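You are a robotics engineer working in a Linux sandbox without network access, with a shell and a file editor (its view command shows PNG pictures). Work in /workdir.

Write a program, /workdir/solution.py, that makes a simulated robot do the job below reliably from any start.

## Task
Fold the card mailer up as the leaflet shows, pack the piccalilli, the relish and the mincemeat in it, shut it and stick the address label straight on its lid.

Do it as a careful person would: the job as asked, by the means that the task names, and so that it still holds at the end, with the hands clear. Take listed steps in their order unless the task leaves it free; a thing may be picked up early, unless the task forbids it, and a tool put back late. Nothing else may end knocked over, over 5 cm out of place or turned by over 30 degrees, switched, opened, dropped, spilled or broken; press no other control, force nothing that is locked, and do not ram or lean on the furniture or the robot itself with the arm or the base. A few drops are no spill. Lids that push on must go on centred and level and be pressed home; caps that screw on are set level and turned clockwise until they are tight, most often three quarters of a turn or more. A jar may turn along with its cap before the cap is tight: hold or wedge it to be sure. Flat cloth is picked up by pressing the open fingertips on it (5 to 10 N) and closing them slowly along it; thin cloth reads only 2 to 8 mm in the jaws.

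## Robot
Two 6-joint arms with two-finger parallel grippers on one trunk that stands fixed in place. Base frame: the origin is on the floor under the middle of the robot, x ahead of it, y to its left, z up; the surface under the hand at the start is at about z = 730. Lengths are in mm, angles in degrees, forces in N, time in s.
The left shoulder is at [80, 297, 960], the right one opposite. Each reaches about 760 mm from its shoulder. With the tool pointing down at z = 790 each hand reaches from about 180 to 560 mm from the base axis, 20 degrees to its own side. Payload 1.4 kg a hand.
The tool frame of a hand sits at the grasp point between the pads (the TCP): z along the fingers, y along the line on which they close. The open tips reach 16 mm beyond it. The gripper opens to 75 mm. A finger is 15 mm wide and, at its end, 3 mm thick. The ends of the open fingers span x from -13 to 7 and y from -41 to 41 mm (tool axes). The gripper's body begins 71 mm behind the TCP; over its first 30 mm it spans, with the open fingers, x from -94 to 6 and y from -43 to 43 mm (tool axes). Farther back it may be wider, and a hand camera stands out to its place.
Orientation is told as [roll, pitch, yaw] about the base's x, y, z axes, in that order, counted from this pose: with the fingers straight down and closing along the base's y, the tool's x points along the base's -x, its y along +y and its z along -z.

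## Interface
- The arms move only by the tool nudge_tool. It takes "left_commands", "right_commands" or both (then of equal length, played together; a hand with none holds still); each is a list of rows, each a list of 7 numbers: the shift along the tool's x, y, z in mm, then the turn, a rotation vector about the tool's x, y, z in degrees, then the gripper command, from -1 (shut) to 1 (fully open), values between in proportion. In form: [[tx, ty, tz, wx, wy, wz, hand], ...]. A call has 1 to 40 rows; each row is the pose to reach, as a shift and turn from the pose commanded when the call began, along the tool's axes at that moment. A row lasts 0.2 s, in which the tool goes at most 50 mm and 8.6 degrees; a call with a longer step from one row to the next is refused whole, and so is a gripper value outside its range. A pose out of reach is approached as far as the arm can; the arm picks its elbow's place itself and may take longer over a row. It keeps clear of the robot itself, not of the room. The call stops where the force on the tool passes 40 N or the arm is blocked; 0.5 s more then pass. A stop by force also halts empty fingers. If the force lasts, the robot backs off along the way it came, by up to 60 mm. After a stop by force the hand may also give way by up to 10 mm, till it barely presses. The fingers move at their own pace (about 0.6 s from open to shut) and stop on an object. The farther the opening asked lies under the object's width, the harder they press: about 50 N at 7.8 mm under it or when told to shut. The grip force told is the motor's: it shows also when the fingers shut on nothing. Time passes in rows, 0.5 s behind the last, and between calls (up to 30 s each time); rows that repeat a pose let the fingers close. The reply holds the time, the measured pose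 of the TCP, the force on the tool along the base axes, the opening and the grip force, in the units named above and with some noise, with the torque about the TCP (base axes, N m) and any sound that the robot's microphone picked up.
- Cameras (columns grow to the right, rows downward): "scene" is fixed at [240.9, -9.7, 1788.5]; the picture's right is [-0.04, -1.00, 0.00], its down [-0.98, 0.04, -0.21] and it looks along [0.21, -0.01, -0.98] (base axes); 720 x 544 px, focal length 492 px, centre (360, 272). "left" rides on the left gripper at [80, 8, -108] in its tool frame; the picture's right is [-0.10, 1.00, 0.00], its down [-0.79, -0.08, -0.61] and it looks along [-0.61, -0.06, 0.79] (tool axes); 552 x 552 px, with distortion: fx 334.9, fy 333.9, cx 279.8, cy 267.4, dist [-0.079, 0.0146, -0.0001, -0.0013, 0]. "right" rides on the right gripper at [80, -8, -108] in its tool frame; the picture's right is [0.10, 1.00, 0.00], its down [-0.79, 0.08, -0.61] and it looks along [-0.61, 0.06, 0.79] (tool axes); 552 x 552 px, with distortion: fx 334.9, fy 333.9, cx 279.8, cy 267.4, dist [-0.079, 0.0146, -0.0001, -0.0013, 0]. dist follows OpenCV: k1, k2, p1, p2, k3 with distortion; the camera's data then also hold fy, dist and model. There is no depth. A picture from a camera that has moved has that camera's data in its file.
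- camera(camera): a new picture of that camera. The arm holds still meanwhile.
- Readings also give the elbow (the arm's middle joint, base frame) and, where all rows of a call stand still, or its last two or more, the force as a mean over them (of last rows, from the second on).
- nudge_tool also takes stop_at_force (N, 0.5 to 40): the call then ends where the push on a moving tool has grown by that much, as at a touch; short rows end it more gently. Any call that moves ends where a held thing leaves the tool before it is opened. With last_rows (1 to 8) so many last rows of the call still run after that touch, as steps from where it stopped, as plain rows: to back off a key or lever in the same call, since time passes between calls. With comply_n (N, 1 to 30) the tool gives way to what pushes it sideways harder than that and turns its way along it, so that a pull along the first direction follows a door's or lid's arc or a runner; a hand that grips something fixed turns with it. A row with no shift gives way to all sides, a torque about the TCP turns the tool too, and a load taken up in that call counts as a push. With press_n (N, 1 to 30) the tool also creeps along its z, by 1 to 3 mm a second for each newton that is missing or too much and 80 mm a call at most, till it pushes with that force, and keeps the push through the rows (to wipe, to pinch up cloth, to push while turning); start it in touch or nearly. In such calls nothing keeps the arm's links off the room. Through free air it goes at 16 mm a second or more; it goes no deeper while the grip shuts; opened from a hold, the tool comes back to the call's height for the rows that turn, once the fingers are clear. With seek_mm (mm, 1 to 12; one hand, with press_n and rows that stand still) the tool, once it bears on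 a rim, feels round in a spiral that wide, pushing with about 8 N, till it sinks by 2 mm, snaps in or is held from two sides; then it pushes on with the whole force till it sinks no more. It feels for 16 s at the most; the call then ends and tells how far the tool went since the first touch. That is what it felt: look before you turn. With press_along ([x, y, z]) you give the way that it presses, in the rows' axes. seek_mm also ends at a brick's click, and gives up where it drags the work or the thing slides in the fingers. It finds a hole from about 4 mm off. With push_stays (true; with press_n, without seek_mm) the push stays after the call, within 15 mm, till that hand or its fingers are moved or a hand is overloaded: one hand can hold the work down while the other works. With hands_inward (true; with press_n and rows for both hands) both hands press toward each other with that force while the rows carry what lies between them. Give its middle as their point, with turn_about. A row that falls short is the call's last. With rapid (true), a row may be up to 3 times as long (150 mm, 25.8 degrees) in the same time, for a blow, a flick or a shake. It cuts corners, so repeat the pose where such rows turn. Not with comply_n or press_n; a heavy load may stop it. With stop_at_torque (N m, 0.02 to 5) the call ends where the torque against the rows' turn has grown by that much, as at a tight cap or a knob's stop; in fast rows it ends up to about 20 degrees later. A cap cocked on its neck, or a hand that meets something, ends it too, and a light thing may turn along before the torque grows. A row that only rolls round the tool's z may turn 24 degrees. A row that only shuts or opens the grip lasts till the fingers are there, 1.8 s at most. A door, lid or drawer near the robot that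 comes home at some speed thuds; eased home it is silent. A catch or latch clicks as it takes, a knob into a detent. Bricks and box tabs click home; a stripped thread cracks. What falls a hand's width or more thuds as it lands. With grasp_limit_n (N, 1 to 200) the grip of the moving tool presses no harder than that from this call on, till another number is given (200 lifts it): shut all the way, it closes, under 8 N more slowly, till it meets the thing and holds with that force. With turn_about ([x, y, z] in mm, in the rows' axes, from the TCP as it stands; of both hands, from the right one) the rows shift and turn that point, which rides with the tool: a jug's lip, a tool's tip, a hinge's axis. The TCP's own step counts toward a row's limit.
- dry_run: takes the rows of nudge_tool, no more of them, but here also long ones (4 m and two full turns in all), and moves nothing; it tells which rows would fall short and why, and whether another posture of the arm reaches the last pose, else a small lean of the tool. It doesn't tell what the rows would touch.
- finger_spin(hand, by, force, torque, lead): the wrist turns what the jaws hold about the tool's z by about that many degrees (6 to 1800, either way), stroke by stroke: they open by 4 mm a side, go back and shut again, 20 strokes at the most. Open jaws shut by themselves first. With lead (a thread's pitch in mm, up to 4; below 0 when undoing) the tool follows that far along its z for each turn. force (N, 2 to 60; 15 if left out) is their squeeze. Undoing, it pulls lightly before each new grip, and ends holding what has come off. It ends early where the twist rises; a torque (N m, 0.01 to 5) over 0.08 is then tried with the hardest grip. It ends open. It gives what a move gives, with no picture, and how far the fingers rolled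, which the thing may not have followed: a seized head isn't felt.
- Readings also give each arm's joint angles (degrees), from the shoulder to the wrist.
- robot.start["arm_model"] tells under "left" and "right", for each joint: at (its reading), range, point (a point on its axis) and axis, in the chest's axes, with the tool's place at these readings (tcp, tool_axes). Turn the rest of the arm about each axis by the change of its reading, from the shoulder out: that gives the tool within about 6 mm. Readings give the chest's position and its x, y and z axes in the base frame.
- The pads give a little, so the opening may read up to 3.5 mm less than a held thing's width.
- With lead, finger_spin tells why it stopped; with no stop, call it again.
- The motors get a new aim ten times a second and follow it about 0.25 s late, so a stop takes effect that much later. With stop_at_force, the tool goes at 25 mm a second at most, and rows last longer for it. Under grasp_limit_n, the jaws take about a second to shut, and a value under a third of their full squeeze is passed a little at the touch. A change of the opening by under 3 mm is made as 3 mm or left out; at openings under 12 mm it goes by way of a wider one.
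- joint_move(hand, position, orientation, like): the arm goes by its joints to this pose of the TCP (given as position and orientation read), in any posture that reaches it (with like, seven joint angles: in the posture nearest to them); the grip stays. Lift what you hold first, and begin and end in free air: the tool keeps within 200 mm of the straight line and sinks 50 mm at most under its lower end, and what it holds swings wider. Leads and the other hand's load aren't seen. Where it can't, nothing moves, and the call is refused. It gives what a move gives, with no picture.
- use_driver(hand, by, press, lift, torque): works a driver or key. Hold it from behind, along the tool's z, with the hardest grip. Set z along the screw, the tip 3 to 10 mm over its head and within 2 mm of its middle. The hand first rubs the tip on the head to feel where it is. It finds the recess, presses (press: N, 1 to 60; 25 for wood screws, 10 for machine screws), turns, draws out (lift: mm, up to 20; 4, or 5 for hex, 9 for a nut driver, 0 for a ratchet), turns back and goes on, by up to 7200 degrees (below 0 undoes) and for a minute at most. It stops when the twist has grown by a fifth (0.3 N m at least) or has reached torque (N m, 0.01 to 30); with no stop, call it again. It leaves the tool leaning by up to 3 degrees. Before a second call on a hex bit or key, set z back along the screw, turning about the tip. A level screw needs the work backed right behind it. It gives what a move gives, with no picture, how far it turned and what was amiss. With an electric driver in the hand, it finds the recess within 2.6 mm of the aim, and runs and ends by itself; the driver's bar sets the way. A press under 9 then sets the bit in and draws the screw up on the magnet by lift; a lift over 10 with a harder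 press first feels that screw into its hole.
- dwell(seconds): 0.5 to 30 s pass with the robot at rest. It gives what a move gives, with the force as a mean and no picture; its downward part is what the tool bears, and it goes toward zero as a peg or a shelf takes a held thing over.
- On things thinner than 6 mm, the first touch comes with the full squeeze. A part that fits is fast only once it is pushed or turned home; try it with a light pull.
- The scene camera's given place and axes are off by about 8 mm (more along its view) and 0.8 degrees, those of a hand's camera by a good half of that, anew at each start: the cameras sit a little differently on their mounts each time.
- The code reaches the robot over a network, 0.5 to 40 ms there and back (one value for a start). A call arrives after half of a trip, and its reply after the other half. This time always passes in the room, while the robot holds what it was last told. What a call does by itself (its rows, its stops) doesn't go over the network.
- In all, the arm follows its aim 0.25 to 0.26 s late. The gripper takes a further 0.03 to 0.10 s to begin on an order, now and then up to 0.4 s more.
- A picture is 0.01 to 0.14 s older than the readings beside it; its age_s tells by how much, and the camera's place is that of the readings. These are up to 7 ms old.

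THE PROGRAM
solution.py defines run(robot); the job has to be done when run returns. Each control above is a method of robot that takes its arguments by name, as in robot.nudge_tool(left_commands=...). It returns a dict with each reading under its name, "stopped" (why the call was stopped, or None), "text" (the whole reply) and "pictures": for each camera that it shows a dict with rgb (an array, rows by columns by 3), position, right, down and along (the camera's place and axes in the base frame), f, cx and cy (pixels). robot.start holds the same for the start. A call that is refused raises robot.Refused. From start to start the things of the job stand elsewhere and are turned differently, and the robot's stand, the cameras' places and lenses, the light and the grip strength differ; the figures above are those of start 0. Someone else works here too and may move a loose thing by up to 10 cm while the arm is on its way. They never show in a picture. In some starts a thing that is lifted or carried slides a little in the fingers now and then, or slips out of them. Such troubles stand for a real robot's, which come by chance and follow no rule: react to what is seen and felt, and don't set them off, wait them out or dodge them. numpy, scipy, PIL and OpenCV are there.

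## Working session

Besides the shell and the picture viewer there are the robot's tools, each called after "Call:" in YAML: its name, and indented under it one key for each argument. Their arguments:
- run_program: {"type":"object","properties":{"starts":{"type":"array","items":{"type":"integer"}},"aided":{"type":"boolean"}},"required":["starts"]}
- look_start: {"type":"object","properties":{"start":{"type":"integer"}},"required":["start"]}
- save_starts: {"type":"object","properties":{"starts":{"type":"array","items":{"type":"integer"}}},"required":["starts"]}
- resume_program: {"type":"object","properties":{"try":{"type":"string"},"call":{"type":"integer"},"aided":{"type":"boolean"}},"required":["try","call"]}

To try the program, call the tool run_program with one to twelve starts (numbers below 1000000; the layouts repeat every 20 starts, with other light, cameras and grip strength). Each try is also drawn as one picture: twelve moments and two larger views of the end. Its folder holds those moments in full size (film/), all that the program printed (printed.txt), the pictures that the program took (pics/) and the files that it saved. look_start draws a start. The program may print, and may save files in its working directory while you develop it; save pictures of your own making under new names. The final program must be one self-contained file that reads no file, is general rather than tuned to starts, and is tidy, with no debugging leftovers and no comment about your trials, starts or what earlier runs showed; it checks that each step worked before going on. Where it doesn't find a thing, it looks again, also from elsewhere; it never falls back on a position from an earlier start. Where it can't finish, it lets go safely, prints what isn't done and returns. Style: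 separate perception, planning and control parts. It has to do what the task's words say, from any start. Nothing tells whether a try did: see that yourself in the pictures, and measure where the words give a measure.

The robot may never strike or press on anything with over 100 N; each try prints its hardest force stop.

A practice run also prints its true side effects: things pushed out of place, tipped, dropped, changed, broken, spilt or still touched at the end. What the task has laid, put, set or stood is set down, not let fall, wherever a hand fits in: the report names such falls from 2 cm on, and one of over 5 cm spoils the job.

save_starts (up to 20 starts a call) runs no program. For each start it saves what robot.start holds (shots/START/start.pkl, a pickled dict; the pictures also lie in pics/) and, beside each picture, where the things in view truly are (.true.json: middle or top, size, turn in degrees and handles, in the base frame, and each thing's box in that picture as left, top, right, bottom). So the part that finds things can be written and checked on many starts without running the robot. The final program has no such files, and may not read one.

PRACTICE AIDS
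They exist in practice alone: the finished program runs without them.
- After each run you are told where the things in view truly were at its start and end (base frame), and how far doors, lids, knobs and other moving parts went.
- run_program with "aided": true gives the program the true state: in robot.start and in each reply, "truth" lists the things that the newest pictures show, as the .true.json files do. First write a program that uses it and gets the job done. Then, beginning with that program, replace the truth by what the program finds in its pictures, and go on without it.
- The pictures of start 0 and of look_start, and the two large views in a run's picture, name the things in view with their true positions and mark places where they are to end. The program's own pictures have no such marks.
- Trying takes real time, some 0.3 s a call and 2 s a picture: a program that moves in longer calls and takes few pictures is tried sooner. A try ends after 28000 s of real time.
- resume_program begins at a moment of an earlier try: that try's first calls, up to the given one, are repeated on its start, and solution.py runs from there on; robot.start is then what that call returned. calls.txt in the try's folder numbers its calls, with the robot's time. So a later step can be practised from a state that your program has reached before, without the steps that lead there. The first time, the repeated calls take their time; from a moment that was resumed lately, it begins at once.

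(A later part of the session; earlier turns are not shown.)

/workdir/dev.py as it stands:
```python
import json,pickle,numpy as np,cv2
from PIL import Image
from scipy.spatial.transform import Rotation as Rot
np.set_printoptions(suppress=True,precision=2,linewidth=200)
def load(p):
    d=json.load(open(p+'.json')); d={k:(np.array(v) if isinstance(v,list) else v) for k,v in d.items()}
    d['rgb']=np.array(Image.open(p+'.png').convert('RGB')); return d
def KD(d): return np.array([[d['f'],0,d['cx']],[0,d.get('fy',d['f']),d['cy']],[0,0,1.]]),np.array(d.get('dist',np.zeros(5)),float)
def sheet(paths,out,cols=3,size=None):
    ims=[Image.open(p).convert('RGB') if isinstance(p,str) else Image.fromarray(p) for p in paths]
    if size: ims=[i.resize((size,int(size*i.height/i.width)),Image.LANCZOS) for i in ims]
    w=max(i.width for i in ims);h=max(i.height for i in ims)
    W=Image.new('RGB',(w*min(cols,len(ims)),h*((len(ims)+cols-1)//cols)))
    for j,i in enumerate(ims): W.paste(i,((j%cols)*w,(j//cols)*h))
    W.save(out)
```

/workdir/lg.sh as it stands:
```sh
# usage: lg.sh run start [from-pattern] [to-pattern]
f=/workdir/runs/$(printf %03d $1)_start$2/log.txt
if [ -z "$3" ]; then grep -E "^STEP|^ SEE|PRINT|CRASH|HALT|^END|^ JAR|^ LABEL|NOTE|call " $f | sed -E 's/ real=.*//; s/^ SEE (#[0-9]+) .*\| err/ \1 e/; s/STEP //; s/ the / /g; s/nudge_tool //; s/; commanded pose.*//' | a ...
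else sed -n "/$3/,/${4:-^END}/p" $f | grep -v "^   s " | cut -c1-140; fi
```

```bash
cd /workdir && sed -n 1,400p src/d_plan.py
```

```text
# ======================================================================
# Planning
# ======================================================================

PLATFORM = Block(np.eye(4), (-200, 162), (-425, 425), (796, 856))
WRIST = vec(-44, 0, -150)
FINGER_SECTIONS = np.array([(16, -8, 7, 3.2), (4, -11, 7, 4), (-8, -16, 7, 6.5), (-20, -22, 7, 10), (-32, -32, 6, 14),
                            (-44, -48, 5, 19), (-56, -72, 4, 25), (-70, -86, 2, 28)], float)


BODY = np.array([[(-94, -43, -101), (6, 43, -71)], [(-74, -30, -196), (-14, 30, -101)],
                 [(64, -22, -126), (94, 22, -96)], [(0, -9, -122), (70, 9, -108)]], np.float32)


def hand_blocks(tool, width):
    blocks = [Block(tool, (-94, 6), (-43, 43), (-101, -71)), Block(tool, (-74, -14), (-30, 30), (-196, -101)),
              Block(tool, (64, 94), (-22, 22), (-126, -96)), Block(tool, (0, 70), (-9, 9), (-122, -108))]
    for side in (-1, 1):
        for (z0, *_), (z1, x0, x1, thick) in zip(FINGER_SECTIONS[[0, 2, 4]], FINGER_SECTIONS[[1, 3, 6]]):
            blocks.append(Block(tool, (x0, x1), (side * width / 2, side * (width / 2 + thick)), (z0, z1 - 12)))
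    return blocks


def finger_points(width):
    return np.array([(x, side * (width / 2 + y), z) for z, x0, x1, thick in FINGER_SECTIONS
                     for x in (x0, x1) for y in (0, thick) for side in (-1, 1)])


BODY_POINTS = np.vstack([block.edges(24) for block in hand_blocks(np.eye(4), 0)[:4]])


@lru_cache(None)
def hand_points(width):
    return np.vstack([finger_points(width), BODY_POINTS])


def platform_gap(tool, width=75.0):
    """How far the hand stays from the platform that carries the arms."""
    return PLATFORM.distance(apply(tool, hand_points(width))).min()


def box_distance(points, low, high):
    total = 0
    for p, a, b in zip(points, low, high):
        total = total + np.square(np.maximum(np.maximum(a - p, p - b), 0))
    return np.sqrt(total)


def room_wanted(z):
    """The clearance that a part of the hand should keep: none at the fingertips."""
    return np.clip(0.14 * (6 - z), 0, 12)


def hand_gaps(tools, width, cloud):
    """For each tool pose, by how much the fingers, and the hand's body, clear these points."""
    turns, places = tools[:, :3, :3].astype(np.float32), tools[:, :3, 3].astype(np.float32)
    near = cloud[np.linalg.norm(cloud - places.mean(0), axis=1) < 235 + np.ptp(places, axis=0).max()]
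    if not len(near):
        return np.full((2, len(tools)), 99.0)
    x, y, z = np.moveaxis((near.astype(np.float32) - places[:, None]) @ turns, -1, 0)
    y = np.abs(y)
    depth, low_x, _, thick = FINGER_SECTIONS[::-1].T
    outside = np.stack([np.maximum(np.interp(z, depth, low_x) - x, x - 7) * 0.9,
                        np.maximum(width / 2 - y, y - width / 2 - np.interp(z, depth, thick)),
                        np.maximum(z - 16, -71 - z)])
    gap = np.linalg.norm(np.maximum(outside, 0), axis=0) + np.minimum(outside.max(0), 0)
    return (gap - room_wanted(z)).min(1), np.min([box_distance((x, y, z), *ends).min(1) for ends in BODY], 0)


def ball_gaps(balls, points, radii=0.0):
    """For each set of an arm's balls, by how much it clears these points or balls."""
    squares = (np.sum(balls ** 2, -1)[..., None] + np.sum(points ** 2, -1)[..., None, :]
               - 2 * balls @ np.swapaxes(points, -1, -2))
    apart = np.sqrt(np.abs(squares))
    return (apart - Kinematics.RADII[:, None] - radii).min((1, 2))


def spread(tools, width):
    return hand_points(width) @ tools[:, :3, :3].transpose(0, 2, 1) + tools[:, None, :3, 3]


def arms_margin(arm, tools, width, other):
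    """For each tool pose, by how much the arm clears the other arm."""
    balls, points, found = arm.kin.forearm(tools), spread(tools, width), []
    for theirs, hand in zip(other.arm.kin.forearm(other.tools), spread(other.tools, other.width)):
        tips, body = hand_gaps(tools, width, hand)
        found += [tips - 6, body - 15, ball_gaps(balls, hand) - 21, ball_gaps(theirs[None], points) - 21,
                  ball_gaps(balls, theirs, Kinematics.RADII) - 22]
    return np.min(found, 0)


class Room:
    """What a hand has to keep clear of: the mailer in one or more shapes, and points on other things."""

    def __init__(self, mailers, things, without=()):
        cloud = np.vstack([mailer.cloud(without) for mailer in mailers] + [things])
        self.cloud = cloud[np.unique(np.round(cloud / 6), axis=0, return_index=True)[1]]
        self.sheets = list({(name, frame.round(1).tobytes()): (PANELS[name], inverse(frame))
                            for mailer in mailers for name, frame in mailer.frames.items() if name not in without}.values())

    def pierced(self, tools, width):
        """For each tool pose, whether a finger's shank goes through the card."""
        lines = np.array([[(x0, side * (width / 2 + 2), 6), (x1, side * (width / 2 + 6), -70)]
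                          for side in (-1, 1) for x0, x1 in ((4, 2), (-7, -50))])
        found = np.zeros((len(tools), len(lines)), bool)
        for panel, back in self.sheets:
            local = back @ tools
            a, b = np.einsum("nij,lkj->knli", local[:, :3, :3], lines) + local[:, None, :3, 3] + Z * THICK / 2
            through = a[..., 2] * b[..., 2] < 0
            a, b = a[through], b[through]
            found[through] |= panel.covers(a + (b - a) * a[:, 2:] / (a - b)[:, 2:])
        return found.any(1)


def margins(arm, tools, width, room, other=None):
    """For each tool pose, by how much the fingers, and the rest of the arm, clear all things."""
    depths, points, balls = hand_points(width)[:, 2], spread(tools, width), arm.kin.forearm(tools)
    above = points[..., 2] - BOARD_Z - room_wanted(depths)
    fingers, body = hand_gaps(tools, width, room.cloud)
    fingers = np.minimum(fingers, above[:, depths > -60].min(1)) - 8 * room.pierced(tools, width)
    rest = [body - 12, above[:, depths <= -60].min(1), PLATFORM.distance(points).min(1) - 8,
            (PLATFORM.distance(balls) - Kinematics.RADII).min(1) - 14, ball_gaps(balls, room.cloud[::5]) - 16]
    if other is not None:
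        rest.append(arms_margin(arm, tools, width, other))
    return np.array([fingers, np.min(rest, 0)])


def nearness(margin):
    return np.where(margin < -8, np.inf, 0.1 * np.maximum(10 - margin, 0) ** 2)


def strain(arm, tools, width, room, push=0 * Z, care=0.0):
    """What speaks against each tool pose: nearness to things and to the joints' limits."""
    slack = arm.kin.slack(arm.cal.solve(tools))
    cost = np.where(slack < 4, np.inf, 0.05 * np.maximum(20 - slack, 0) ** 2)
    able = np.flatnonzero(np.isfinite(cost))
    for part in np.array_split(able, len(able) // 100 + 1) if len(able) else ():
        fingers, rest = margins(arm, tools[part], width, room)
        rest = np.minimum(rest, PLATFORM.distance(spread(arm.straining(tools[part], push)[1], width)).min(1) - 12)
        cost[part] += 1.5 * np.maximum(care - fingers, 0) ** 2 + nearness(rest)
    return cost


def drawn_back(tool, by):
    return tool @ pose(None, -by * Z)


def postures(spins, leans, headings):
    """All these ways of holding the hand."""
    return np.array([tool_axes(spin, lean, toward) for spin in spins for lean in leans
                     for toward in (headings if lean else headings[:1])])


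def lean_of(turns):
    return np.degrees(np.arccos(np.clip(-turns[..., 2, 2], -1, 1)))


def fingertip(width, finger, depth=0.0):
    """The middle of one finger (1 or -1), or of both together (0), so far back from its end, in the tool's frame."""
    return vec(0, finger * (width / 2 + 1.6), 16 - depth)


Stance = namedtuple("Stance", "arm tools width")
Touch = namedtuple("Touch", "point into mailer push width finger depth liking", defaults=(0 * Z, 0.0, 0, 0.0, None))


def tip_first(finger, into, beyond=0 * Z, most=0.0):
    """A liking for postures in which a finger meets a face with its end: its shank leans away from the face, or out
    beyond its edge."""
    def cost(turns):
        dx, dy, dz = (into @ turns).T
        back = np.maximum(finger * dy, 0) if finger else np.abs(dy)
        bulge = 0.39 * np.maximum(-dx, 0) + 0.23 * back - dz + 0.3 * np.minimum(turns[:, :, 2] @ beyond, 0)
        return np.where(bulge <= most, 50 * np.maximum(bulge + 0.15 - most, 0) ** 2, np.inf)
    return cost


def touching(turns, touch):
    """The tool poses, with these axes, in which the finger bears on a point, pushing along a direction."""
    into = np.asarray(touch.into, float)
    reach = np.abs(into @ turns) @ vec(7.5, 1.6 if touch.finger else 3.2 + touch.width / 2, 0)
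    tools = np.tile(np.eye(4), (len(turns), 1, 1))
    tools[:, :3, :3] = turns
    tools[:, :3, 3] = touch.point - reach[:, None] * into - turns @ fingertip(touch.width, touch.finger, touch.depth)
    return tools


class Stroke:
    """The ways in which a hand can go through a row of touches, turning by so much at most from one to the next."""

    def __init__(self, arm, touches, turns, things, upright=0.002, turning=35):
        self.arm, self.touches, self.turning = arm, touches, turning
        self.options = []
        for touch in touches:
            cost = upright * lean_of(turns) ** 2 + (touch.liking(turns) if touch.liking else 0)
            tools, cost = touching(turns, touch)[np.isfinite(cost)], cost[np.isfinite(cost)]
            room = Room([touch.mailer], things)
            cost = cost + strain(arm, tools, touch.width, room, touch.push)
            if touch is touches[0]:
                cost = cost + 0.3 * strain(arm, drawn_back(tools, 40), touch.width, room)
            best = np.argsort(cost)[:min(160, np.isfinite(cost).sum())]
            if not len(best):
                raise Trouble(f"the {arm.hand} hand has no room at {np.round(touch.point)}")
            self.options.append((tools[best], cost[best]))

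    def best(self, other=None):
        """The best tool pose for each touch, beside the other arm, and their cost."""
        total, came_from, before = None, [], None
        for touch, (tools, cost) in zip(self.touches, self.options):
            if other is not None:
                cost = cost + nearness(np.minimum(*(arms_margin(self.arm, poses, touch.width, other)
                                                    for poses in self.arm.straining(tools, touch.push))))
            if before is not None:
                trace = np.einsum("aij,bij->ab", before[:, :3, :3], tools[:, :3, :3])
                between = np.degrees(np.arccos(np.clip((trace - 1) / 2, -1, 1)))
                ways = total[:, None] + np.where(between <= self.turning, 0.004 * between ** 2, np.inf)
                came_from.append(ways.argmin(0))
                cost = cost + ways.min(0)
            total, before = cost, tools
        chosen = [int(total.argmin())]
        for step in came_from[::-1]:
            chosen.append(step[chosen[-1]])
        return [tools[i] for (tools, _), i in zip(self.options, chosen[::-1])], total.min() / math.sqrt(len(chosen))


Holds = namedtuple("Holds", "tools prices force width")


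def pressing(mailer, name, xs, ys, force):
    """Ways of holding a panel down with the fingertips, at a price that grows away from the mailer's middle."""
    spots = [(x, y) for x in xs for y in ys]
    tools = np.concatenate([touching(HOLDING, Touch(mailer.point(name, x, y, 0), -Z, None)) for x, y in spots])
    prices = np.repeat([0.003 * (x * x + (abs(y) - min(np.abs(ys))) ** 2) for x, y in spots], len(HOLDING))
    return Holds(tools, prices + 0.012 * lean_of(tools[:, :3, :3]) ** 2, force, 0.0)


def by_walls(mailer, side, walls, force):
    """Ways of gripping upright walls from above: the front wall toward a side, or that side's wall."""
    s = SIDES[side]
    spots = {"front": [(X, -51.5, s * y) for y in (24, 36, 48, 60)], "side": [(Y, x, s * 87.3) for x in (-28, -16, -4)]}
    tools = np.concatenate([touching(gripping(mailer.direction("base", normal), -Z, range(-48, 49, 8)),
                                     Touch(mailer.point("base", x, y, 19), 0 * Z, None))
                            for wall in walls for normal, x, y in spots[wall]])
    return Holds(tools, 0.004 * lean_of(tools[:, :3, :3]) ** 2, force, 16.0 if "side" in walls else 8.0)


def holding_poses(arm, holds, room, count=14):
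    """Good and unlike poses among the holds, with their costs."""
    tools = holds.tools
    cost = holds.prices + strain(arm, shifted(tools, 3 * Z), holds.width, room, -holds.force * Z)
    wrists, found = tools[:, :3, :3] @ WRIST + tools[:, :3, 3], []
    while len(found) < count and cost.min() < 150:
        best = (cost - 0.03 * len(found) * arm.side * wrists[:, 1]).argmin()
        found.append((tools[best], cost[best]))
        cost[(np.linalg.norm(wrists - wrists[best], axis=1) < 30) & (tools[:, :3, 0] @ tools[best, :3, 0] > 0.6)] = np.inf
    return found


def plan_route(arm, goal, width, room, other, load=0.0):
    """Poses that lead through free air to the goal: the shortest way through a web of poses around its two ends."""
    start, pace = arm.wanted, vec(2, 2, 1.5, 1, 1, 0.7)
    ends = np.array([start, goal])

    def gaps(path):
        fingers, rest = margins(arm, path, width, room, other)
        if load:
            places = path[:, :3, 3]
            nearest = np.minimum(np.linalg.norm(places[:, None] - room.cloud, axis=2).min(1), places[:, 2] - BOARD_Z + 8)
            fingers = np.minimum(fingers, nearest - load)
        return np.array([fingers, rest])

    at_ends = gaps(ends)
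    rng = np.random.default_rng(0)
    web = [start, goal, park_pose(arm)]
    web += [shifted(end @ pose(None, -back * Z), up * Z) for end in ends for back in (0, 25, 60) for up in (1, 30, 80)]
    for _ in range(260):
        aside = vec(rng.uniform(-110, 40), arm.side * rng.uniform(-30, 170), rng.uniform(0, 220)) * rng.uniform(0.1, 1)
        between = blend(start, goal, np.clip(rng.uniform(-0.6, 1.6), 0, 1))
        web.append(shifted(between @ twist(np.r_[0, 0, -rng.uniform(0, 50), rng.normal(0, 8, 3)]), aside))
    angles = arm.cal.solve(np.array(web))
    angles = np.vstack([angles[:2], angles[2:][arm.kin.slack(angles[2:]) > 3]])

    def sampled(a, b, step):
        return arm.cal.tool(np.linspace(a, b, int(np.abs((b - a) * pace).max() / step) + 2)[1:])

    def clear(path, wanted):
        far = np.linalg.norm(path[:, None, :3, 3] - ends[:, :3, 3], axis=2)
        least = np.minimum((at_ends[:, None] - 2 + 0.01 * wanted[0] * far).min(2), wanted[:, None])
        return np.all(gaps(path) >= least, 0)

    for wanted in (vec(14, 6), vec(6, 0), vec(2, -5)):
        nodes = angles[clear(arm.cal.tool(angles), wanted)]
        lengths = np.linalg.norm((nodes[:, None] - nodes) * pace, axis=2) + 3
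        checked = np.zeros(lengths.shape, bool)
        for tried in range(260):
            totals, before = dijkstra(lengths ** (1 + tried / 150), indices=1, return_predecessors=True)
            if not np.isfinite(totals[0]):
                break
            path, i = [], 0
            while i != 1:
                j = before[i]
                if not (checked[i, j] or all(clear(sampled(nodes[i], nodes[j], step), wanted).all() for step in (14, 2))):
                    lengths[i, j] = lengths[j, i] = 0
                    break
                checked[i, j] = True
                path, i = path + list(sampled(nodes[i], nodes[j], 5)), j
            else:
                return path
    raise Trouble(f"the {arm.hand} hand finds no free way to {np.round(goal[:3, 3])}")


def bearing(arm, point):
    return math.degrees(math.atan2(point[1] - arm.kin.base[1], point[0] - arm.kin.base[0]))


def park_pose(arm):
    return pose(tool_axes(arm.side * 45, 10, arm.side * 45), (270, arm.side * 510, 950))


def viewpoint(aim, distance, toward, slope):
    """The tool pose from which the hand's camera looks along a heading, and so steeply down, at a point."""
    axes = tool_axes(toward, 71 - slope, toward)
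    return pose(axes, aim - axes @ (distance * unit((-0.33, 0, 0.94)) + vec(80, 0, -108)))


def watch_pose(arm, mailer):
    x, z = (60, 10) if mailer.angles["back wall"] < 25 else (0, 25) if mailer.angles["lid"] > 80 else (30, 55)
    y = 0 if is_locked(mailer, arm.hand) else 35 * arm.side
    return viewpoint(mailer.point("base", x, y, z), 360, -68 * arm.side, 46)


def view_from_above(arm, aim, distance, room, headings):
    """A handy pose from which to look at a point, from farther off if need be."""
    ways = [(farther, toward, slope) for farther in (0, 70, 150) for toward in headings for slope in (35, 45, 55, 65)]
    tools = np.array([viewpoint(aim, distance + farther, toward, slope) for farther, toward, slope in ways])
    cost = strain(arm, tools, 75.0, room, care=20) + np.array(ways) @ (0.1, 0, -0.2) + 5 * tools[:, 0, 0]
    return tools[cost.argmin()] if np.isfinite(cost.min()) else arm.wanted


def work_place(board, mailer):
    """Where the blank should lie for the next fold: as near to what suits the arms as the board allows."""
    x, half = board.frame[0, 3], board.half[0]
    front = 130 if mailer.angles["front wall"] < 60 else 58
    back = 222 if mailer.angles["back wall"] < 25 else 164
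    x = np.clip(355, x - half + front, x + half - back)
    return flat_pose(x, -5 - 1.6 * max(x - 390, 0), 0, CARD_Z)


def packing_place(board, y=0.0):
    return flat_pose(max(370, board.frame[0, 3] - board.half[0] + 58), y, 0, CARD_Z)


SHUTTING_PLACE = flat_pose(385, 45, 0, CARD_Z)


def astray(place, wanted):
    x, y, *_, yaw = untwist(inverse(wanted) @ place)
    return not (-8 < x < 14 and abs(y) < 20 and abs(yaw) < 5)


def in_the_way(points, places):
    """Whether jars at these points hinder the folding of a blank that lies at one of these places."""
    x, y, _ = np.moveaxis([apply(inverse(place), points) for place in places], -1, 0)
    return np.any((x < 280) & (np.abs(y) < np.where(x < 120, 243, 185)), 0)


def well_on(board, jar):
    return np.all(np.abs(apply(inverse(board.frame), jar[:3, 3])[:2]) < board.half[:2] - 22)


def free_spot(arm, jar, board, places, things):
    """A place on the board near a jar, handy for the arm and out of the way."""
    (a, b, top) = board.half
    spots = apply(board.frame, lift(np.mgrid[40 - a:a - 40:10, 40 - b:b - 40:10].reshape(2, -1).T, top))
    spots = spots[~in_the_way(spots, [shifted(place, side * 15 * Y) for place in places for side in (-1, 1)])]
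    gaps = np.linalg.norm(spots[:, None, :2] - things[::3, :2], axis=2).min(1)
    x, y, _ = apply(inverse(places[-1]), spots).T
    reach = np.linalg.norm(spots[:, :2] - arm.kin.base[:2], axis=1)
    cost = (np.linalg.norm(spots - jar[:3, 3], axis=1) + 20 * np.maximum(65 - gaps, 0) + 150 * ((x < 135) & (np.abs(y) < 320))
            + 5 * np.maximum(np.abs(reach - 370) - 90, 0))
    return pose(None, spots[cost.argmin()])


def survey_poses(arm, blank):
    """Varied poses from which the hand's camera sees the blank."""
    rng = np.random.default_rng(0)
    poses = []
    for _ in range(4000):
        aim = apply(blank, np.r_[rng.uniform(-10, 70), rng.uniform(-50, 50), 0])
        way = bearing(arm, aim)
        axes = tool_axes(way + rng.uniform(-105, 105), rng.uniform(0, 50), way + rng.uniform(-110, 110))
        sight = axes @ unit((-0.38, 0, 0.92))
        tool = pose(axes, aim - sight * rng.uniform(190, 300) - axes @ vec(80, 0, -108))
        if (sight[2] < -0.65 and arm.kin.slack(arm.cal.solve(tool)) > 5 and platform_gap(tool) > 25
                and apply(tool, hand_points(75))[:, 2].min() > BOARD_Z + 65):
            poses.append(tool)
    angles = np.array([arm.cal.solve(t) for t in poses]) / (15, 20, 25, 30, 25, 50)
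    chosen = [int(np.linalg.norm(angles - np.median(angles, 0), axis=1).argmin())]
```

```bash
cd /workdir && sed -n 400,670p src/d_plan.py
```

```text
    chosen = [int(np.linalg.norm(angles - np.median(angles, 0), axis=1).argmin())]
    while len(chosen) < min(14, len(poses)):
        chosen.append(int(np.linalg.norm(angles[:, None] - angles[chosen], axis=2).min(1).argmax()))
    order = [chosen.pop(0)]
    while chosen:
        order.append(chosen.pop(int(np.linalg.norm(angles[chosen] - angles[order[-1]], axis=1).argmin())))
    return [poses[i] for i in order]


ANY_WAY = postures(range(-180, 180, 20), (0, 12, 22, 32, 45, 58), range(0, 360, 20))
HOLDING = postures(range(-180, 180, 30), (0, 10, 20, 30, 40), range(0, 360, 30))


CREASE_MOMENT = {"front wall": 260.0, "back wall": 260.0, "lid": 230.0, "tuck flap": 210.0, "ear": 25.0, "wing": 125.0,
                 "outer wall": 150.0, "wall top": 140.0}


def face_touch(mailer, name, flat, force=0.0, gap=0.0, **finger):
    """A touch on a panel's outer face, or so far short of it."""
    point, into = mailer.on_face(name, *flat)
    return Touch(point - gap * into, into, mailer, force * into, **finger)


def gripping(normal, along, leans, tilts=(0,)):
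    """Ways of holding the hand that close along a face's normal: leant within the face, and tilted out of it."""
    return np.array([turn(np.cross(normal, along), tilt) @ np.c_[np.cross(y, z), y, z]
                     for z in (turn(normal, lean) @ along for lean in leans) for y in (normal, -normal) for tilt in tilts])


def pad_toward(finger, direction, within):
    """A liking for postures in which this finger's pad faces a direction."""
    def cost(turns):
        off = np.degrees(np.arccos(np.clip(-finger * turns[:, :, 1] @ direction, -1, 1)))
        return np.where(off <= within, 0.002 * off ** 2, np.inf)
    return cost


def front_wall_stroke(mailer, y, finger, top):
    """An open finger's pad takes the raised edge of the front wall and carries it over."""
    rest, ahead = mailer.angles["front wall"], mailer.direction("base", X)
    hand = dict(width=70.0, finger=finger, liking=pad_toward(finger, ahead, 30))
    touches = []
    for angle in [rest, rest, *np.linspace(rest, 75, 6)[1:], *np.linspace(75, top, 6)[1:]]:
        bent = mailer.bent({"front wall": angle})
        moment = CREASE_MOMENT["front wall"] * min((angle - rest) / 18, 1)
        if angle > 85:
            touches.append(face_touch(bent, "front wall", (-88, y), moment / 52.5, **hand))
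            continue
        edge, normal = bent.on_face("front wall", -104, y)
        push = normal * moment / 52.5
        lacking = max(np.interp(angle, (rest, 30, 60), (3.5, 8, 3)) - push @ ahead, 0)
        push = push + bent.direction("front wall", X) * lacking / np.cos(np.radians(angle))
        depth = min(edge[2] - BOARD_Z - 1.5, np.interp(angle, (40, 75), (9, 15)))
        touches.append(Touch(edge, ahead, bent, push, depth=depth, **hand))
    return [touches[0]._replace(point=touches[0].point - 13 * ahead, push=-2.5 * Z)] + touches[1:]


def tipped(mailer, angle):
    """The mailer tipped up about the foot of its front wall."""
    return mailer.moved(mailer.place @ about(vec(-51.5, 0, -THICK), -Y, angle))


def lid_touch(mailer, finger, depth, force=2.0, short=(0, 0)):
    """An open finger's pad under the right edge of the lid, where the tuck flap begins."""
    point, normal = mailer.on_face("tuck flap", 214, -74.7 - short[0])
    facing, across = pad_toward(finger, normal, 50), mailer.direction("base", Y)
    return Touch(point - short[1] * normal, normal, mailer, force * normal, 60.0, finger, depth,
                 lambda turns: np.where(turns[:, :, 2] @ across > 0.58, facing(turns), np.inf))


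def back_wall_stroke(mailer, finger, angles):
    return [lid_touch(mailer.bent({"back wall": angle, "lid": min(angle / 2.5, 9)}), finger, min(10 + angle / 3, 28))
            for angle in angles]


def lid_push(mailer, spot, top):
    """The shut fingers push the raised lid from behind, near its crease, and so fold the back wall."""
    rest, touches = mailer.angles["back wall"], []
    for angle in [rest, *np.linspace(rest, top, int((top - rest) / 14) + 2)[1:]]:
        bent = mailer.bent({"back wall": angle})
        liking = tip_first(0, bent.direction("lid", Z), most=0.3)
        force = 3 * (angle - rest) / (spot[0] - 51.5)
        touches.append(face_touch(bent, "lid", spot, force, 0 if touches else 12, liking=liking))
    return touches


def lid_back(mailer, angle):
    """The shut fingers lean the upright lid back, out of the hands' way."""
    rest, touches = mailer.angles["lid"], []
    for now in np.linspace(rest + 8, angle, 6):
        bent = mailer.bent({"lid": now})
        into = bent.direction("lid", -Z)
        touches.append(Touch(bent.point("lid", 182, -45, 0), into, mailer.bent({"lid": min(now, rest)}),
                             (now < rest) * 1.8 * into, liking=tip_first(0, into)))
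    return touches


def bearing_low(touch, name, foot, most):
    """The touch with a liking for postures that bear far from the panel's crease and near the crease at its parent's
    foot, so that the parent does not give way instead."""
    panel, depths = PANELS[name], np.arange(16, -36, -3)
    _, low_x, _, thick = (np.interp(-depths, -FINGER_SECTIONS[:, 0], column) for column in FINGER_SECTIONS.T)
    edges = np.vstack([np.c_[x + 0 * depths, touch.finger * (touch.width / 2 + y * thick), depths]
                       for x in (low_x, 7) for y in (0, 1)])

    def cost(turns):
        tools = inverse(touch.mailer.frames[name]) @ touching(turns, touch)
        points = edges @ tools[:, :3, :3].transpose(0, 2, 1) + tools[:, None, :3, 3]
        depth = np.where(panel.covers(points.reshape(-1, 3)).reshape(len(turns), -1), points[..., 2] + THICK, -99)
        levers = (np.abs(points[..., 0]) - foot) / np.maximum((points - panel.hinge) @ panel.outward - 4, 1)
        ratio = np.average(levers, 1, np.exp(depth - depth.max(1, keepdims=True)))
        return np.where((ratio < most) & (depth.max(1) < 9), 12 * (ratio / most) ** 4 + 0.1 * depth.max(1) ** 2, np.inf)
    return touch._replace(liking=cost)


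def ear_stroke(mailer, side, end, top):
    """An open finger goes behind an ear and swings it in."""
    name, s, e = f"{side} {end} ear", SIDES[side], 1 if end == "back" else -1
    rest, touches = mailer.angles[name], []
    for angle in np.linspace(rest, top, int((top - rest) / 26) + 2):
        bent = mailer.bent({name: angle, end + " wall": np.interp(angle, (50, 150), (78, 62))})
        spot = (e * np.interp(angle, (0, 90), (69, 66)), s * 117)
        touch = face_touch(bent, name, spot, CREASE_MOMENT["ear"] / 30 * (angle - rest) / 110, width=44.0, finger=-s * e)
        touches.append(bearing_low(touch, name, 51.5, 1.15))
    first = touches[0]
    overhang = (first.mailer.point(name, e * 98, s * 112, 0) - mailer.point(name, e * 98, s * 112, 0)) @ first.into
    back = unit(first.into * (1, 1, 0)) * (9 + max(overhang, 0))
    return [first._replace(point=first.point - back, mailer=mailer)] + touches


def open_ears(mailer, side):
    return [end for end in ("front", "back") if mailer.angles[f"{side} {end} ear"] < 60]


def rolled(mailer, side, outer, roll):
    return mailer.bent(side_angles(side, outer, roll))


def roll_of(mailer, side):
    return mailer.angles[side + " wall top"] + mailer.angles[side + " inner wall"]


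def heeled(mailer, side, angle):
    """The mailer with one side raised, resting on the end of the other side's flap or on that side's wall."""
    s = SIDES[side]
    far = 92 if mailer.angles[other_side(side) + " outer wall"] > 45 else 202
    return mailer.moved(mailer.place @ about(vec(0, -s * far, -THICK), s * X, angle))


def side_touches(mailer, side, x, steps):
    """Touches of the outer finger at a side flap. A step gives the fingertip's place (out, up), the hand's lean and
    opening, its inward force, and the angles that the flap then has."""
    s = SIDES[side]
    inward = mailer.direction("base", -s * Y)

    def leaning(angle):
        def cost(turns):
            off = np.degrees(np.arcsin(-s * turns[:, 2, 1])) - angle
            return np.where((s * turns[:, :, 1] @ inward < 0) & (np.abs(off) < 3), 0.1 * off ** 2, np.inf)
        return cost

    return [Touch(mailer.point("base", x, s * out, up), 0 * Z, rolled(mailer, side, outer, roll),
                  force * unit(inward * max(90 - roll, 0) - 40 * Z), width,
                  s, 0.0, leaning(lean)) for out, up, lean, width, force, outer, roll in steps]


RAISE_SIDE = ((184, 6, 52, 0, 0, 30, 0), (128, 10, 52, 0, 0, 40, 30), (136, 17, 52, 28, 0, 60, 30),
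              (142, 30, 52, 54, 0, 78, 20), (138, 38, 52, 72, 0, 88, 20), (118, 33, 52, 72, 1.5, 90, 40),
              (103, 23, 52, 71, 2, 90, 62))
RAISE_ROLLED_SIDE = ((134, 30, 52, 75, 0, 52, 107), (122, 33, 52, 75, 0, 52, 107), (96, 33, 52, 75, 1.5, 90, 107),
                     (96, 23, 52, 73, 2, 90, 107))
ROLL_SIDE = ((96, 14, 40, 62, 2, 90, 92), (95, 10, 27, 53, 2.5, 90, 116), (95, 7, 15, 40, 3, 90, 140),
             (95, 5, 3, 26, 3, 90, 160), (94, 6, 0, 10.2, 3, 90, 180))


def wall_top_touch(mailer, side):
    """The fingertips, a little apart, press the rolled wall down so that its tab clicks into the floor."""
    across = mailer.direction("base", Y)
    return Touch(mailer.point("base", -14, SIDES[side] * 85.5, 55), -Z, rolled(mailer, side, 90, 180), -12 * Z, 5.0,
                 liking=lambda turns: np.where(np.abs(turns[:, :, 2] @ across) < 0.1, 0.0, np.inf))


JAR_SLOTS = dict(zip(JARS, ((17, 0), (-3, -46), (-3, 46))))
JAR_LEANS = np.arange(-30, 76, 5)


def jar_grasps(arm, jar, width, room):
    """For each lean of the hand against the jar, the best grasp of a jar with this pose, and its cost."""
    headings = range(0, 360, 10)
    tools = np.array([drawn_back(jar @ pose(turn(Z, h) @ tool_axes(0, lean), JAR_GRIP), 9 * (lean > 50))
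                      for lean in JAR_LEANS for h in headings])
    cost = strain(arm, tools, width, room, care=6) + 0.3 * strain(arm, shifted(tools, 35 * Z), width, room)
    cost = (cost + 0.002 * lean_of(tools[:, :3, :3]) ** 2).reshape(len(JAR_LEANS), -1)
    return tools.reshape(*cost.shape, 4, 4)[range(len(cost)), cost.argmin(1)], cost.min(1)


def well_packed(name, jar):
    """Whether a jar with this pose in the mailer stands near its slot, and leaves room for the wings and the tuck flap."""
    x, y, z = jar[:3, 3]
    return jar[2, 2] > 0.9 and z < 12 and -12 < x < 35 and abs(y) < 54 and abs(y - JAR_SLOTS[name][1]) < 12


TWIST_SPOTS = {"left lid wing": [((166, 106), range(-165, -104, 10))], "right lid wing": [((166, -106), range(105, 166, 10))],
               "tuck flap": [((229, y), range(120, 241, 10)) for y in (-35, 0, 35)]}


class Twist:
    """The ways in which a hand can grip a flap and turn it through these shapes of the mailer."""

    def __init__(self, arm, name, mailer, shapes, things):
        self.arm, self.touches = arm, [Touch(None, None, shape, width=3.0) for shape in shapes]
        grasps = np.array([pose(np.c_[np.cross(up, heading(way)), up, heading(way)], vec(*spot, -THICK / 2) - 16 * heading(way))
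                           for spot, ways in TWIST_SPOTS[name] for way in ways for up in (Z, -Z)])
        self.paths = np.array([shape.frames[name] @ grasps for shape in shapes])
        self.cost = strain(arm, drawn_back(self.paths[0], 45), 48.0, Room([mailer], things))
        for shape, tools in zip(shapes, self.paths):
            self.cost += strain(arm, tools, 3.0, Room([shape], things, (name,)))

    def best(self, other):
        cost = self.cost + sum(nearness(arms_margin(self.arm, tools, 12.0, other)) for tools in self.paths)
        return list(self.paths[:, cost.argmin()]), cost.min()


def wing_plough(mailer, side):
    """With one finger behind the lid, the other pushes the half-raised wing in until it lies between them."""
    s, normal = SIDES[side], mailer.direction("lid", Z)
    inward = mailer.direction("lid", -s * Y)
    steps = ((118, 0, 58), (92, 2, 66), (76, 3, 102), (58, 2, 136), (40, 1, 148))
    touches = [Touch(mailer.point("lid", 162, s * y, 7), 0 * Z, mailer.bent({side + " lid wing": angle}), force * inward, 36.0)
               for y, force, angle in steps]
    return touches, gripping(normal, inward, -s * np.arange(0, 51, 5))


def by_rim(mailer, side, force):
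    """Ways of pressing on the outer edge of a side wall's top, clear of the lid."""
    turns = gripping(mailer.direction("base", X), -Z, range(-20, 21, 10), range(-40, 41, 10))
    tools = np.concatenate([touching(turns, Touch(mailer.point("base", x, SIDES[side] * 91.5, 53), 0 * Z, None))
                            for x in (-25, 0, 20)])
    return Holds(tools, 0.004 * lean_of(tools[:, :3, :3]) ** 2 + 100 * tools[:, 2, 0] ** 2, force, 0.0)


CURLING = ((0, 66, 10, 232), (22, 84, 22, 236), (35, 97, 30, 240), (45, 105, 36, 242), (54, 108, 36, 240), (65, 107, 36, 237))
SHUTTING = ((72, 103, 28, 170), (78, 99, 17, 170), (84, 95, 4, 170), (90, 90, -14, 176))


def shutting_stroke(mailer, y, finger):
    """With the tuck flap's crease between the fingers, one finger brings the lid over and curls the flap in behind the
    front wall; then the hand rolls, and the other finger pushes the lid down. A step gives the angles of the lid and
    the flap, the hand's lean, and where the finger bears."""
    def step(name, finger, lid, tuck, lean, x):
        liking = pad_toward(finger * (-1 if name == "lid" else 1), mailer.direction("base", turn(-Y, lean) @ X), 5)
        return face_touch(mailer.bent({"lid": lid, "tuck flap": tuck}), name, (x, y), 6, width=36.0, finger=finger, liking=liking)

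    def bending(touch):
        bent, creases = touch.mailer, ("lid", "tuck flap")
        levers = [np.cross(bent.direction(name, PANELS[name].axis), touch.point - bent.point(name, *PANELS[name].hinge))
                  for name in creases]
        moments = vec(1.8, 2.6) * [bent.angles[name] - mailer.angles[name] for name in creases]
        return touch._replace(push=np.linalg.pinv(levers) @ moments)

    start = mailer.angles["lid"], mailer.angles["tuck flap"], 0, 231
    touches = [bending(step("tuck flap", finger, *values)) for values in (start, *CURLING)]
    touches += [step("lid", -finger, *values) for values in SHUTTING]
    touches.insert(0, touches[0]._replace(point=touches[0].point - 12 * touches[0].into))
    return touches, gripping(mailer.direction("base", X), -Z, range(-40, 41, 10), range(-40, 41, 4))


LABEL_HEADING = 45
LABEL_GRASP = pose(tool_axes(LABEL_HEADING - 90, 64, LABEL_HEADING), (-19, 0, 0)) @ pose(None, -fingertip(0, 0))
LABEL_IN_HAND = inverse(LABEL_GRASP) @ about(vec(-19, 0, 0), heading(LABEL_HEADING + 90), 27)
LABEL_SPOT = vec(0, -20, 53)
```

```bash
cd /workdir && sh lg.sh 80 20 | sed -n '/pack piccalilli/,$p'; ls runs/080_start20/*.pkl | xargs -n1 basename | tr '\n' ' '
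```

```text
pack piccalilli #309 t=753
 JAR #311 picc 345,284,739  fit 1 err 0,0,0 
 JAR #315 picc 348,232,739  fit 1 err -1,-1,0 
PRINT Could not pack piccalilli: piccalilli is no longer where it was. #322 e -1,-1,0 rwt~90 rin~90
 JAR #322 reli 475,347,739  fit 0 err -5,-14,0 
pack piccalilli #322 t=783
 JAR #324 picc 350,233,739  fit 1 err 1,0,0 
 JAR #328 picc 347,231,739  fit 1 err -2,-3,0 
 JAR #346 picc in 16,3  fit 2 err 1,0,0  #350 e -1,-1,0 rwt~90 rin~90
 JAR #350 reli 476,346,739  fit 0 err -5,-15,0 
pack relish #350 t=833
 JAR #352 reli 479,361,739  fit 0 err -1,-1,0 
 JAR #356 reli 479,361,739  fit 0 err -2,0,0 
 JAR #374 reli in -4,-45  fit 1 err -1,-1,0 
 JAR #374 picc in 14,2  fit 4 err -1,1,0  #378 e -2,-2,0 rwt~90 rin~90
pack mincemeat #378 t=889
 JAR #380 minc 673,337,727  fit 16 err 9,0,-9 tilt 21
 JAR #384 minc 665,336,730  fit 10 err 0,0,-6 tilt 21
 JAR #386 minc 675,335,727  fit 17 err 10,-1,-9 tilt 21
 JAR #390 minc 665,336,730  fit 10 err 0,0,-6 tilt 21
 JAR #393 minc 641,341,733  fit 73 err -23,5,-3 tilt 21
PRINT Could not pack mincemeat: mincemeat is no longer where it was. #399 e -2,-1,0 rwt~90 rin~90
 JAR #399 minc 641,341,733  fit inf err -23,5,-3 tilt 21
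pack mincemeat #399 t=918
 JAR #401 minc 674,335,726  fit 20 err 10,-1,-10 tilt 21
 JAR #405 minc 665,335,730  fit 9 err 1,-1,-6 tilt 21
 JAR #407 minc 674,334,727  fit 16 err 10,-2,-9 tilt 21
 JAR #411 minc 665,337,730  fit 10 err 0,1,-6 tilt 21
 JAR #414 minc 692,334,730  fit 21 err 28,-2,-6 tilt 21
PRINT Could not pack mincemeat: mincemeat is no longer where it was. #420 e -3,-2,0 rwt~90 rin~90
 JAR #420 minc 692,334,730  fit inf err 28,-2,-6 tilt 21
pack mincemeat #420 t=947
 JAR #422 minc 673,337,727  fit 9 err 8,1,-9 tilt 21
 JAR #426 minc 668,337,731  fit 14 err 4,1,-5 tilt 21
 JAR #428 minc 673,337,727  fit 16 err 9,0,-9 tilt 21
 JAR #432 minc 666,336,730  fit 9 err 1,-1,-6 tilt 21
 JAR #435 minc 672,325,738  fit 60 err 7,-11,2 tilt 21
 JAR #445 minc 496,324,737  fit 3 err 1,0,-2 
pack mincemeat #445 t=985
 JAR #447 minc 491,324,739  fit 0 err -4,0,0 
 JAR #451 minc 494,323,739  fit 0 err -2,0,0 
 JAR #469 minc in -4,42  fit 8 err -1,-2,0 
 JAR #469 reli in -1,-43  fit 1 err -1,-2,0 
 JAR #469 picc in 19,-3  fit 2 err 0,0,0  #473 e -1,-2,0 rwt~90 rin~90
fold left wing #473 t=1038 #480 e 0,-1,0 rwt~90 rin~90 #506 e -1,-1,0 rwt~90 rin~90
fold right wing #506 t=1100 #514 e -2,0,0 rin~90 #540 e -2,0,1 rwt~90 rin~90
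fold tuck flap #540 t=1163 #555 e -1,-1,0 rwt~90 rin~90
shut lid #555 t=1200 #582 e 0,-1,0 lid~85 tf~88 rwt~90 rin~90
stick label on #582 t=1256
 LABEL True err 0,-2,1,0 0
 NOTE held [ -5.7   4.8   9.    0.6 -57.2  -0.6] 0.82 #614 e -2,0,1 rwt~90 rin~90
 NOTE label [  0.6 -13.1  53.    0.   -0.7   3.9]
END #620 t=1358
at100.pkl at120.pkl at133.pkl at159.pkl at182.pkl at205.pkl at219.pkl at255.pkl at272.pkl at309.pkl at322.pkl at350.pkl at378.pkl at399.pkl at420.pkl at445.pkl at473.pkl at506.pkl at540.pkl at555.pkl at582.pkl at620.pkl at71.pkl at86.pkl held_label0598.pkl jar0071.pkl jar0311.pkl jar0315.pkl jar0324.pkl jar0328.pkl jar0346.pkl jar0352.pkl jar0356.pkl jar0374.pkl jar0380.pkl jar0384.pkl jar0386.pkl jar0390.pkl jar0393.pkl jar0401.pkl jar0405.pkl jar0407.pkl jar0411.pkl jar0414.pkl jar0422.pkl jar0426.pkl jar0428.pkl jar0432.pkl jar0435.pkl jar0445.pkl jar0447.pkl jar0451.pkl jar0469.pkl label0071.pkl label0584.pkl mailer0086.pkl mailer0100.pkl mailer0120.pkl mailer0133.pkl mailer0159.pkl mailer0182.pkl mailer0205.pkl mailer0219.pkl mailer0255.pkl mailer0272.pkl mailer0309.pkl mailer0322.pkl mailer0350.pkl mailer0378.pkl mailer0399.pkl mailer0420.pkl mailer0473.pkl mailer0480.pkl mailer0506.pkl mailer0514.pkl mailer0540.pkl mailer0555.pkl mailer0582.pkl mailer0614.pkl 
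```

```bash
cd /workdir && cat fj.py; cat ob.py; cat lib.py
```

```text
from ob import *
fits=[]; lib.trace_fit=lambda d,m,j: fits.append((d,m,j))
def tj(d,n): return apply(d['D'],vec(*d['seen'][n]['centre'])-19*Z)
def one(d,n,board,feeder):
    fits.clear(); m=d['mailer']
    level=lambda p: CARD_Z if np.all(np.abs(apply(inverse(m.place),p)[:2])<(50,85)) else BOARD_Z if board.distance(vec(*p[:2],BOARD_Z))<1 else TABLE_Z
    j=find_jar(d['views'],n,board,feeder,level)
    if j is None: return n[0]+':NONE'
    return n[0]+':'+I(j[:3,3]-tj(d,n))+(' LYING' if j[2,2]<.9 else '')+'('+' '.join(f'{min(m for e,m,_ in fits if e==k):.0f}' for k in sorted({f[0] for f in fits}))+')'
def tl(d):
    t=d['seen']['address label']; return d['D']@flat_pose(*t['centre'][:2],t['yaw']+90,t['centre'][2])
for r in sorted(glob.glob(sys.argv[1])):
    out=[]
    for p in sorted(glob.glob(r+'/things*')+glob.glob(r+'/jar*')+glob.glob(r+'/label*'),key=lambda p:p[-8:]):
        d=load(p)
        if 'things' in p:
            b=find_board(d['views'],d['mailer'].place); l=find_label(d['views'],FEEDER_Z)
            out.append('board '+I(untwist(inverse(d['mailer'].place)@b.frame)[[0,1,5]]-(66.75,0,0))+' '+I(2*b.half[:2])+' label '+(I(untwist(inverse(tl(d))@l)[[0,1,2,5]]) if l is not None else 'NONE'))
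            f=Block(tl(d),(-8,113),(-60,58),(-75,0)); out+=[one(d,n,b,f) for n in JARS]+['|']
        elif 'label' in p: out.append('label '+str(untwist(inverse(tl(d))@find_label(d['views'],FEEDER_Z))[[0,1,2,5]].round(1)))
        else: out.append(one(d,d['args'][0],b,f))
    print(r[5:],' '.join(out))
from x import *
from dev import sheet
def load(p):
    d=pickle.load(open(p,'rb')); vs=[]
    for w in d['views']:
        v=View.__new__(View); v.__dict__.update(w); v.rgb=cv2.imdecode(w['png'],1); v.image=cv2.GaussianBlur(v.rgb.astype(np.float32),(0,0),.7); vs.append(v)
    d['views']=vs; return d
if __name__=='__main__':
    ps=sorted(glob.glob(sys.argv[1])); ims=[v.rgb for p in ps for v in load(p)['views']]; print(ps)
    sheet(ims[:20],'v/s.png',int(sys.argv[3]) if len(sys.argv)>3 else 4,int(sys.argv[2]) if len(sys.argv)>2 else 360)
import glob
for _f in sorted(glob.glob('/workdir/src/*.py')): exec(compile(open(_f).read(),_f,'exec'))
np.set_printoptions(suppress=True,precision=1,linewidth=200)
```

```bash
cd /workdir && echo ==21; sh lg.sh 80 21 | head -30;  sh lg.sh 80 21 "STEP raise the front" "STEP raise" | head -20; echo ==32; cat runs/080_start32/log.txt | cut -c1-200 | head -20
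```

```text
==21

 NOTE blank [np.float32(0.44995898)]
 NOTE agreeing [np.int64(14), np.int64(14)]
 LABEL True err -1,0,2,0 0
 JAR #70 picc 209,119,739  fit 0 err 1,0,0 
 JAR #70 reli 211,195,739  fit 0 err 0,0,0 
 JAR #70 minc 523,209,738  fit 3 err -3,-2,-1 
move piccalilli aside #70 t=175
 JAR #72 picc 210,119,739  fit 1 err 2,0,0 
 JAR #74 picc 208,119,741  fit 5 err 0,1,2 
 JAR #84 picc 342,260,740  fit 2 err 0,-1,1 
move relish aside #84 t=200
 JAR #86 reli 212,195,739  fit 0 err 1,0,0 
 JAR #90 reli 211,195,740  fit 0 err 0,1,1 
 JAR #100 reli 431,263,739  fit 0 err 0,0,0 
push blank #100 t=230 #108 e 0,1,0 
 JAR #108 reli 429,234,739  fit 1 err -2,-30,0 
move relish aside #108 t=251
 JAR #110 reli 432,263,739  fit 0 err 2,0,0 
 JAR #113 reli 433,262,739  fit 0 err 2,-1,0 
 JAR #123 reli 485,261,739  fit 0 err 0,-1,0 
raise front edge #123 t=276 #135 e -1,1,0 
 JAR #135 reli 481,243,739  fit 1 err -4,-20,0 
raise front edge #135 t=304 #149 e 0,1,0 
 JAR #149 picc 357,220,739  fit 3 err 16,-41,0 
 JAR #149 reli 482,241,739  fit 2 err -3,-21,0 
move piccalilli aside #149 t=332
 JAR #151 picc 344,260,739  fit 1 err 2,-1,0 
 JAR #153 picc 344,259,740  fit 1 err 2,-1,1 
 JAR #163 picc 407,260,740  fit 1 err 1,0,1 
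STEP raise the front edge #123 t=276 real=363 cpu=12
  pinched t=288 r -38,-37,1 m -1,-2,1 F 1,-1,-29 w66 M335,-126,740
  rolled t=291 r -33,-35,-1 m 4,0,-1 F 0,0,-26 w53 
 SEE #135 M335,-126,740 y-90 t0  | err -1,1,0 
 JAR #135 reli 481,243,739  fit 1 err -4,-20,0 
STEP raise the front edge #135 t=304 real=408 cpu=14
STEP raise the front edge #163 t=354 real=475 cpu=16
  pinched t=369 r -38,-37,1 m -1,-2,1 F 1,-1,-28 w55 M333,-125,740
  rolled t=373 r -45,-35,1 m -8,0,1 F 0,0,-27 w51 
 SEE #178 M333,-126,740 y-90 t0  | err 0,1,0 
 JAR #178 reli 482,243,739  fit 2 err -3,-20,0 
 JAR #178 picc 407,230,739  fit 1 err 0,-30,0 
STEP move the piccalilli aside #178 t=385 real=507 cpu=18
 JAR #180 picc 409,260,739  fit 1 err 3,-1,0 
   plan l 0 |0/0/0 0/0/0
 JAR #182 picc 409,259,740  fit 1 err 2,-1,1 
  gripped t=398 l 82,382,24 m 1,1,-1 F 0,0,-1 w41 M333,-126,740
  set t=404 l -10,382,24 m -4,0,1 F 0,0,-3 w41 
 JAR #192 picc 316,260,740  fit 1 err 1,0,1 
STEP raise the front edge #192 t=407 real=526 cpu=19
==32
 NOTE blank [np.float32(0.3728466)]
 NOTE agreeing [np.int64(0), np.int64(14)]
 NOTE blank [np.float32(0.36894995)]
 NOTE agreeing [np.int64(0), np.int64(14)]
 NOTE blank [np.float32(0.36977032)]
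 NOTE agreeing [np.int64(0), np.int64(14)]
```

```bash
cd /workdir && echo ==24; sh lg.sh 80 24 | head -24;  sh lg.sh 80 24 "STEP fold the right wall" "STEP" | head -40
```

```text
==24

 NOTE blank [np.float32(0.38556194)]
 NOTE agreeing [np.int64(14), np.int64(14)]
 LABEL True err -1,1,0,0 0
 JAR #70 picc 306,188,739  fit 1 err 0,0,0 
 JAR #70 reli 239,201,739  fit 1 err 1,0,0 
 JAR #70 minc 540,287,739  fit 1 err -5,2,0 
move piccalilli aside #70 t=173
 JAR #72 picc 305,189,740  fit 2 err -2,0,1 
 JAR #75 picc 304,189,740  fit 2 err -2,0,1 
 JAR #85 picc 490,213,741  fit 3 err -1,1,2 
move relish aside #85 t=196
 JAR #87 reli 237,201,739  fit 0 err -1,0,0 
 JAR #90 reli 237,202,739  fit 0 err -1,1,0 
 JAR #100 reli 340,263,739  fit 0 err -2,1,0 
push blank #100 t=223 #108 e -1,1,0 
 JAR #108 reli 351,242,739  fit 0 err 10,-21,0 
raise front edge #108 t=243 #122 e -1,1,0 
 JAR #122 picc 488,200,739  fit 1 err -4,-12,0 
 JAR #122 reli 357,240,739  fit 2 err 15,-23,0 
raise lid #122 t=271 #136 e -2,1,0 
 JAR #136 reli 342,252,739  fit 1 err 1,-11,0 
fold front wall #136 t=315 #156 e 0,1,0 
 JAR #156 reli 342,248,739  fit 2 err 0,-14,0 
STEP fold the right wall #257 t=654 real=848 cpu=44
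   plan l 29 |-90/32/-90 |-7/54/71 0/20/0 |-40/12/0
  took t=665 l -49,46,20 m 3,-2,1 F 0,0,0 w2 M363,7,741 y-81 bw=82 fw=90 lfe=87 lid=3
  carry t=666 l -45,47,21 m 7,-1,2 F 0,0,-1 w2 M363,0,741 y-89 fw=89
  carry t=668 l -52,53,16 m 0,5,-4 F 0,-1,1 w2 M355,8,759 t9 fw=85 low=4
  carry t=677 l -51,50,21 m 0,2,2 F 0,-2,-8 w2 M355,4,740 t0 fw=90 rbe=65 rin=8 row=35 rwt=9
   roll t=678 r -23,-136,7 m -1,-5,-10 F -1,-1,3 w28 rbe=72 rin=4 row=51 rwt=4
   roll t=680 r -24,-144,23 m -2,-6,-7 F 0,1,2 w54 M355,3,740 rbe=83 row=75 rwt=2
   roll t=681 r -23,-139,33 m -1,-6,-5 F 0,1,1 w72 rbe=88 rin=3 row=86 rwt=4
   roll t=682 r -24,-117,30 m -2,-3,-3 F 0,2,-1 w72 rbe=91 rin=12 row=91 rwt=15
   roll t=684 r -25,-100,21 m -3,-2,-2 F 1,2,-1 w72 rbe=94 rin=13 rwt=42
   roll t=685 r -27,-91,14 m -5,1,0 F 1,0,-3 w62 rbe=99 rin=32 row=90 rwt=62
   roll t=686 r -24,-89,12 m -2,1,2 F 1,1,-5 w53 M355,4,740 rbe=98 rin=59 rwt=59
   roll t=688 r -23,-89,8 m -1,1,1 F 1,0,-5 w40 rbe=89 rin=92 row=88 rwt=50
   call 275 nudge_tool stopped in row 3 (right hand): the held thing left the tool; the commanded pose is now the measured one
   roll t=693 r -23,-87,8 m -1,3,3 F 1,0,-5 w28 rin=112 row=89 rwt=44
  squeeze t=695 r -23,-82,7 m -1,1,1 F 1,0,-1 w8 M355,4,741 rbe=90 rfe=90 rin=124 row=91 rwt=55
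   call 282 nudge_tool stopped in row 15 (right hand): the held thing left the tool; the commanded pose is now the measured one
  rub t=705 r -23,-83,9 m -1,0,3 F 1,0,-6 w11 M355,1,741 y-90 rin=123 row=90 rwt=52
  squeeze t=707 r -24,-85,7 m -3,0,1 F 1,0,-2 w8 rwt=56
  rub t=714 r -22,-79,8 m -1,6,2 F 1,-1,-5 w11 M356,5,741 rin=121
  squeeze t=716 r -24,-81,8 m -2,1,2 F 1,0,-2 w8 rwt=59
  rub t=723 r -21,-78,6 m 0,3,0 F 0,-1,-3 w10 M357,7,740 y-89 rin=120 rwt=58
  squeeze t=725 r -22,-79,5 m -1,0,-1 F 0,0,1 w8 M357,6,741 fw=89 rwt=60
   call 295 nudge_tool stopped in row 3 (right hand): the held thing left the tool; the commanded pose is now the measured one
   call 296 joint_move stopped (right hand): the held thing left the tool; the commanded pose is now the measured one
  rub t=736 r -23,-87,5 m -3,-7,-1 F 0,1,-4 w10 M356,-3,740 y-90 fw=90 rwt=58
  released t=738 r -40,-79,66 m 2,1,-1 F -1,0,1 w30 M355,-4,741 rbe=81 rin=74 row=59 rwt=32
  pressed t=744 r -13,-88,59 m 2,0,2 F 0,0,-12 w5 M355,-4,740 rbe=76 rin=86 row=44 rwt=34
 SEE #313 M355,-4,740 y-91 t0 lfe=87 lid=2 rbe=75 rfe=90 rin=73 rlw=7 row=44 rwt=31 | err 0,0,1 rbe~80 rwt~49 rin~56
 JAR #313 picc 504,196,739  fit 0 err 10,-19,0 
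STEP fold the right wall #313 t=758 real=1058 cpu=47
```

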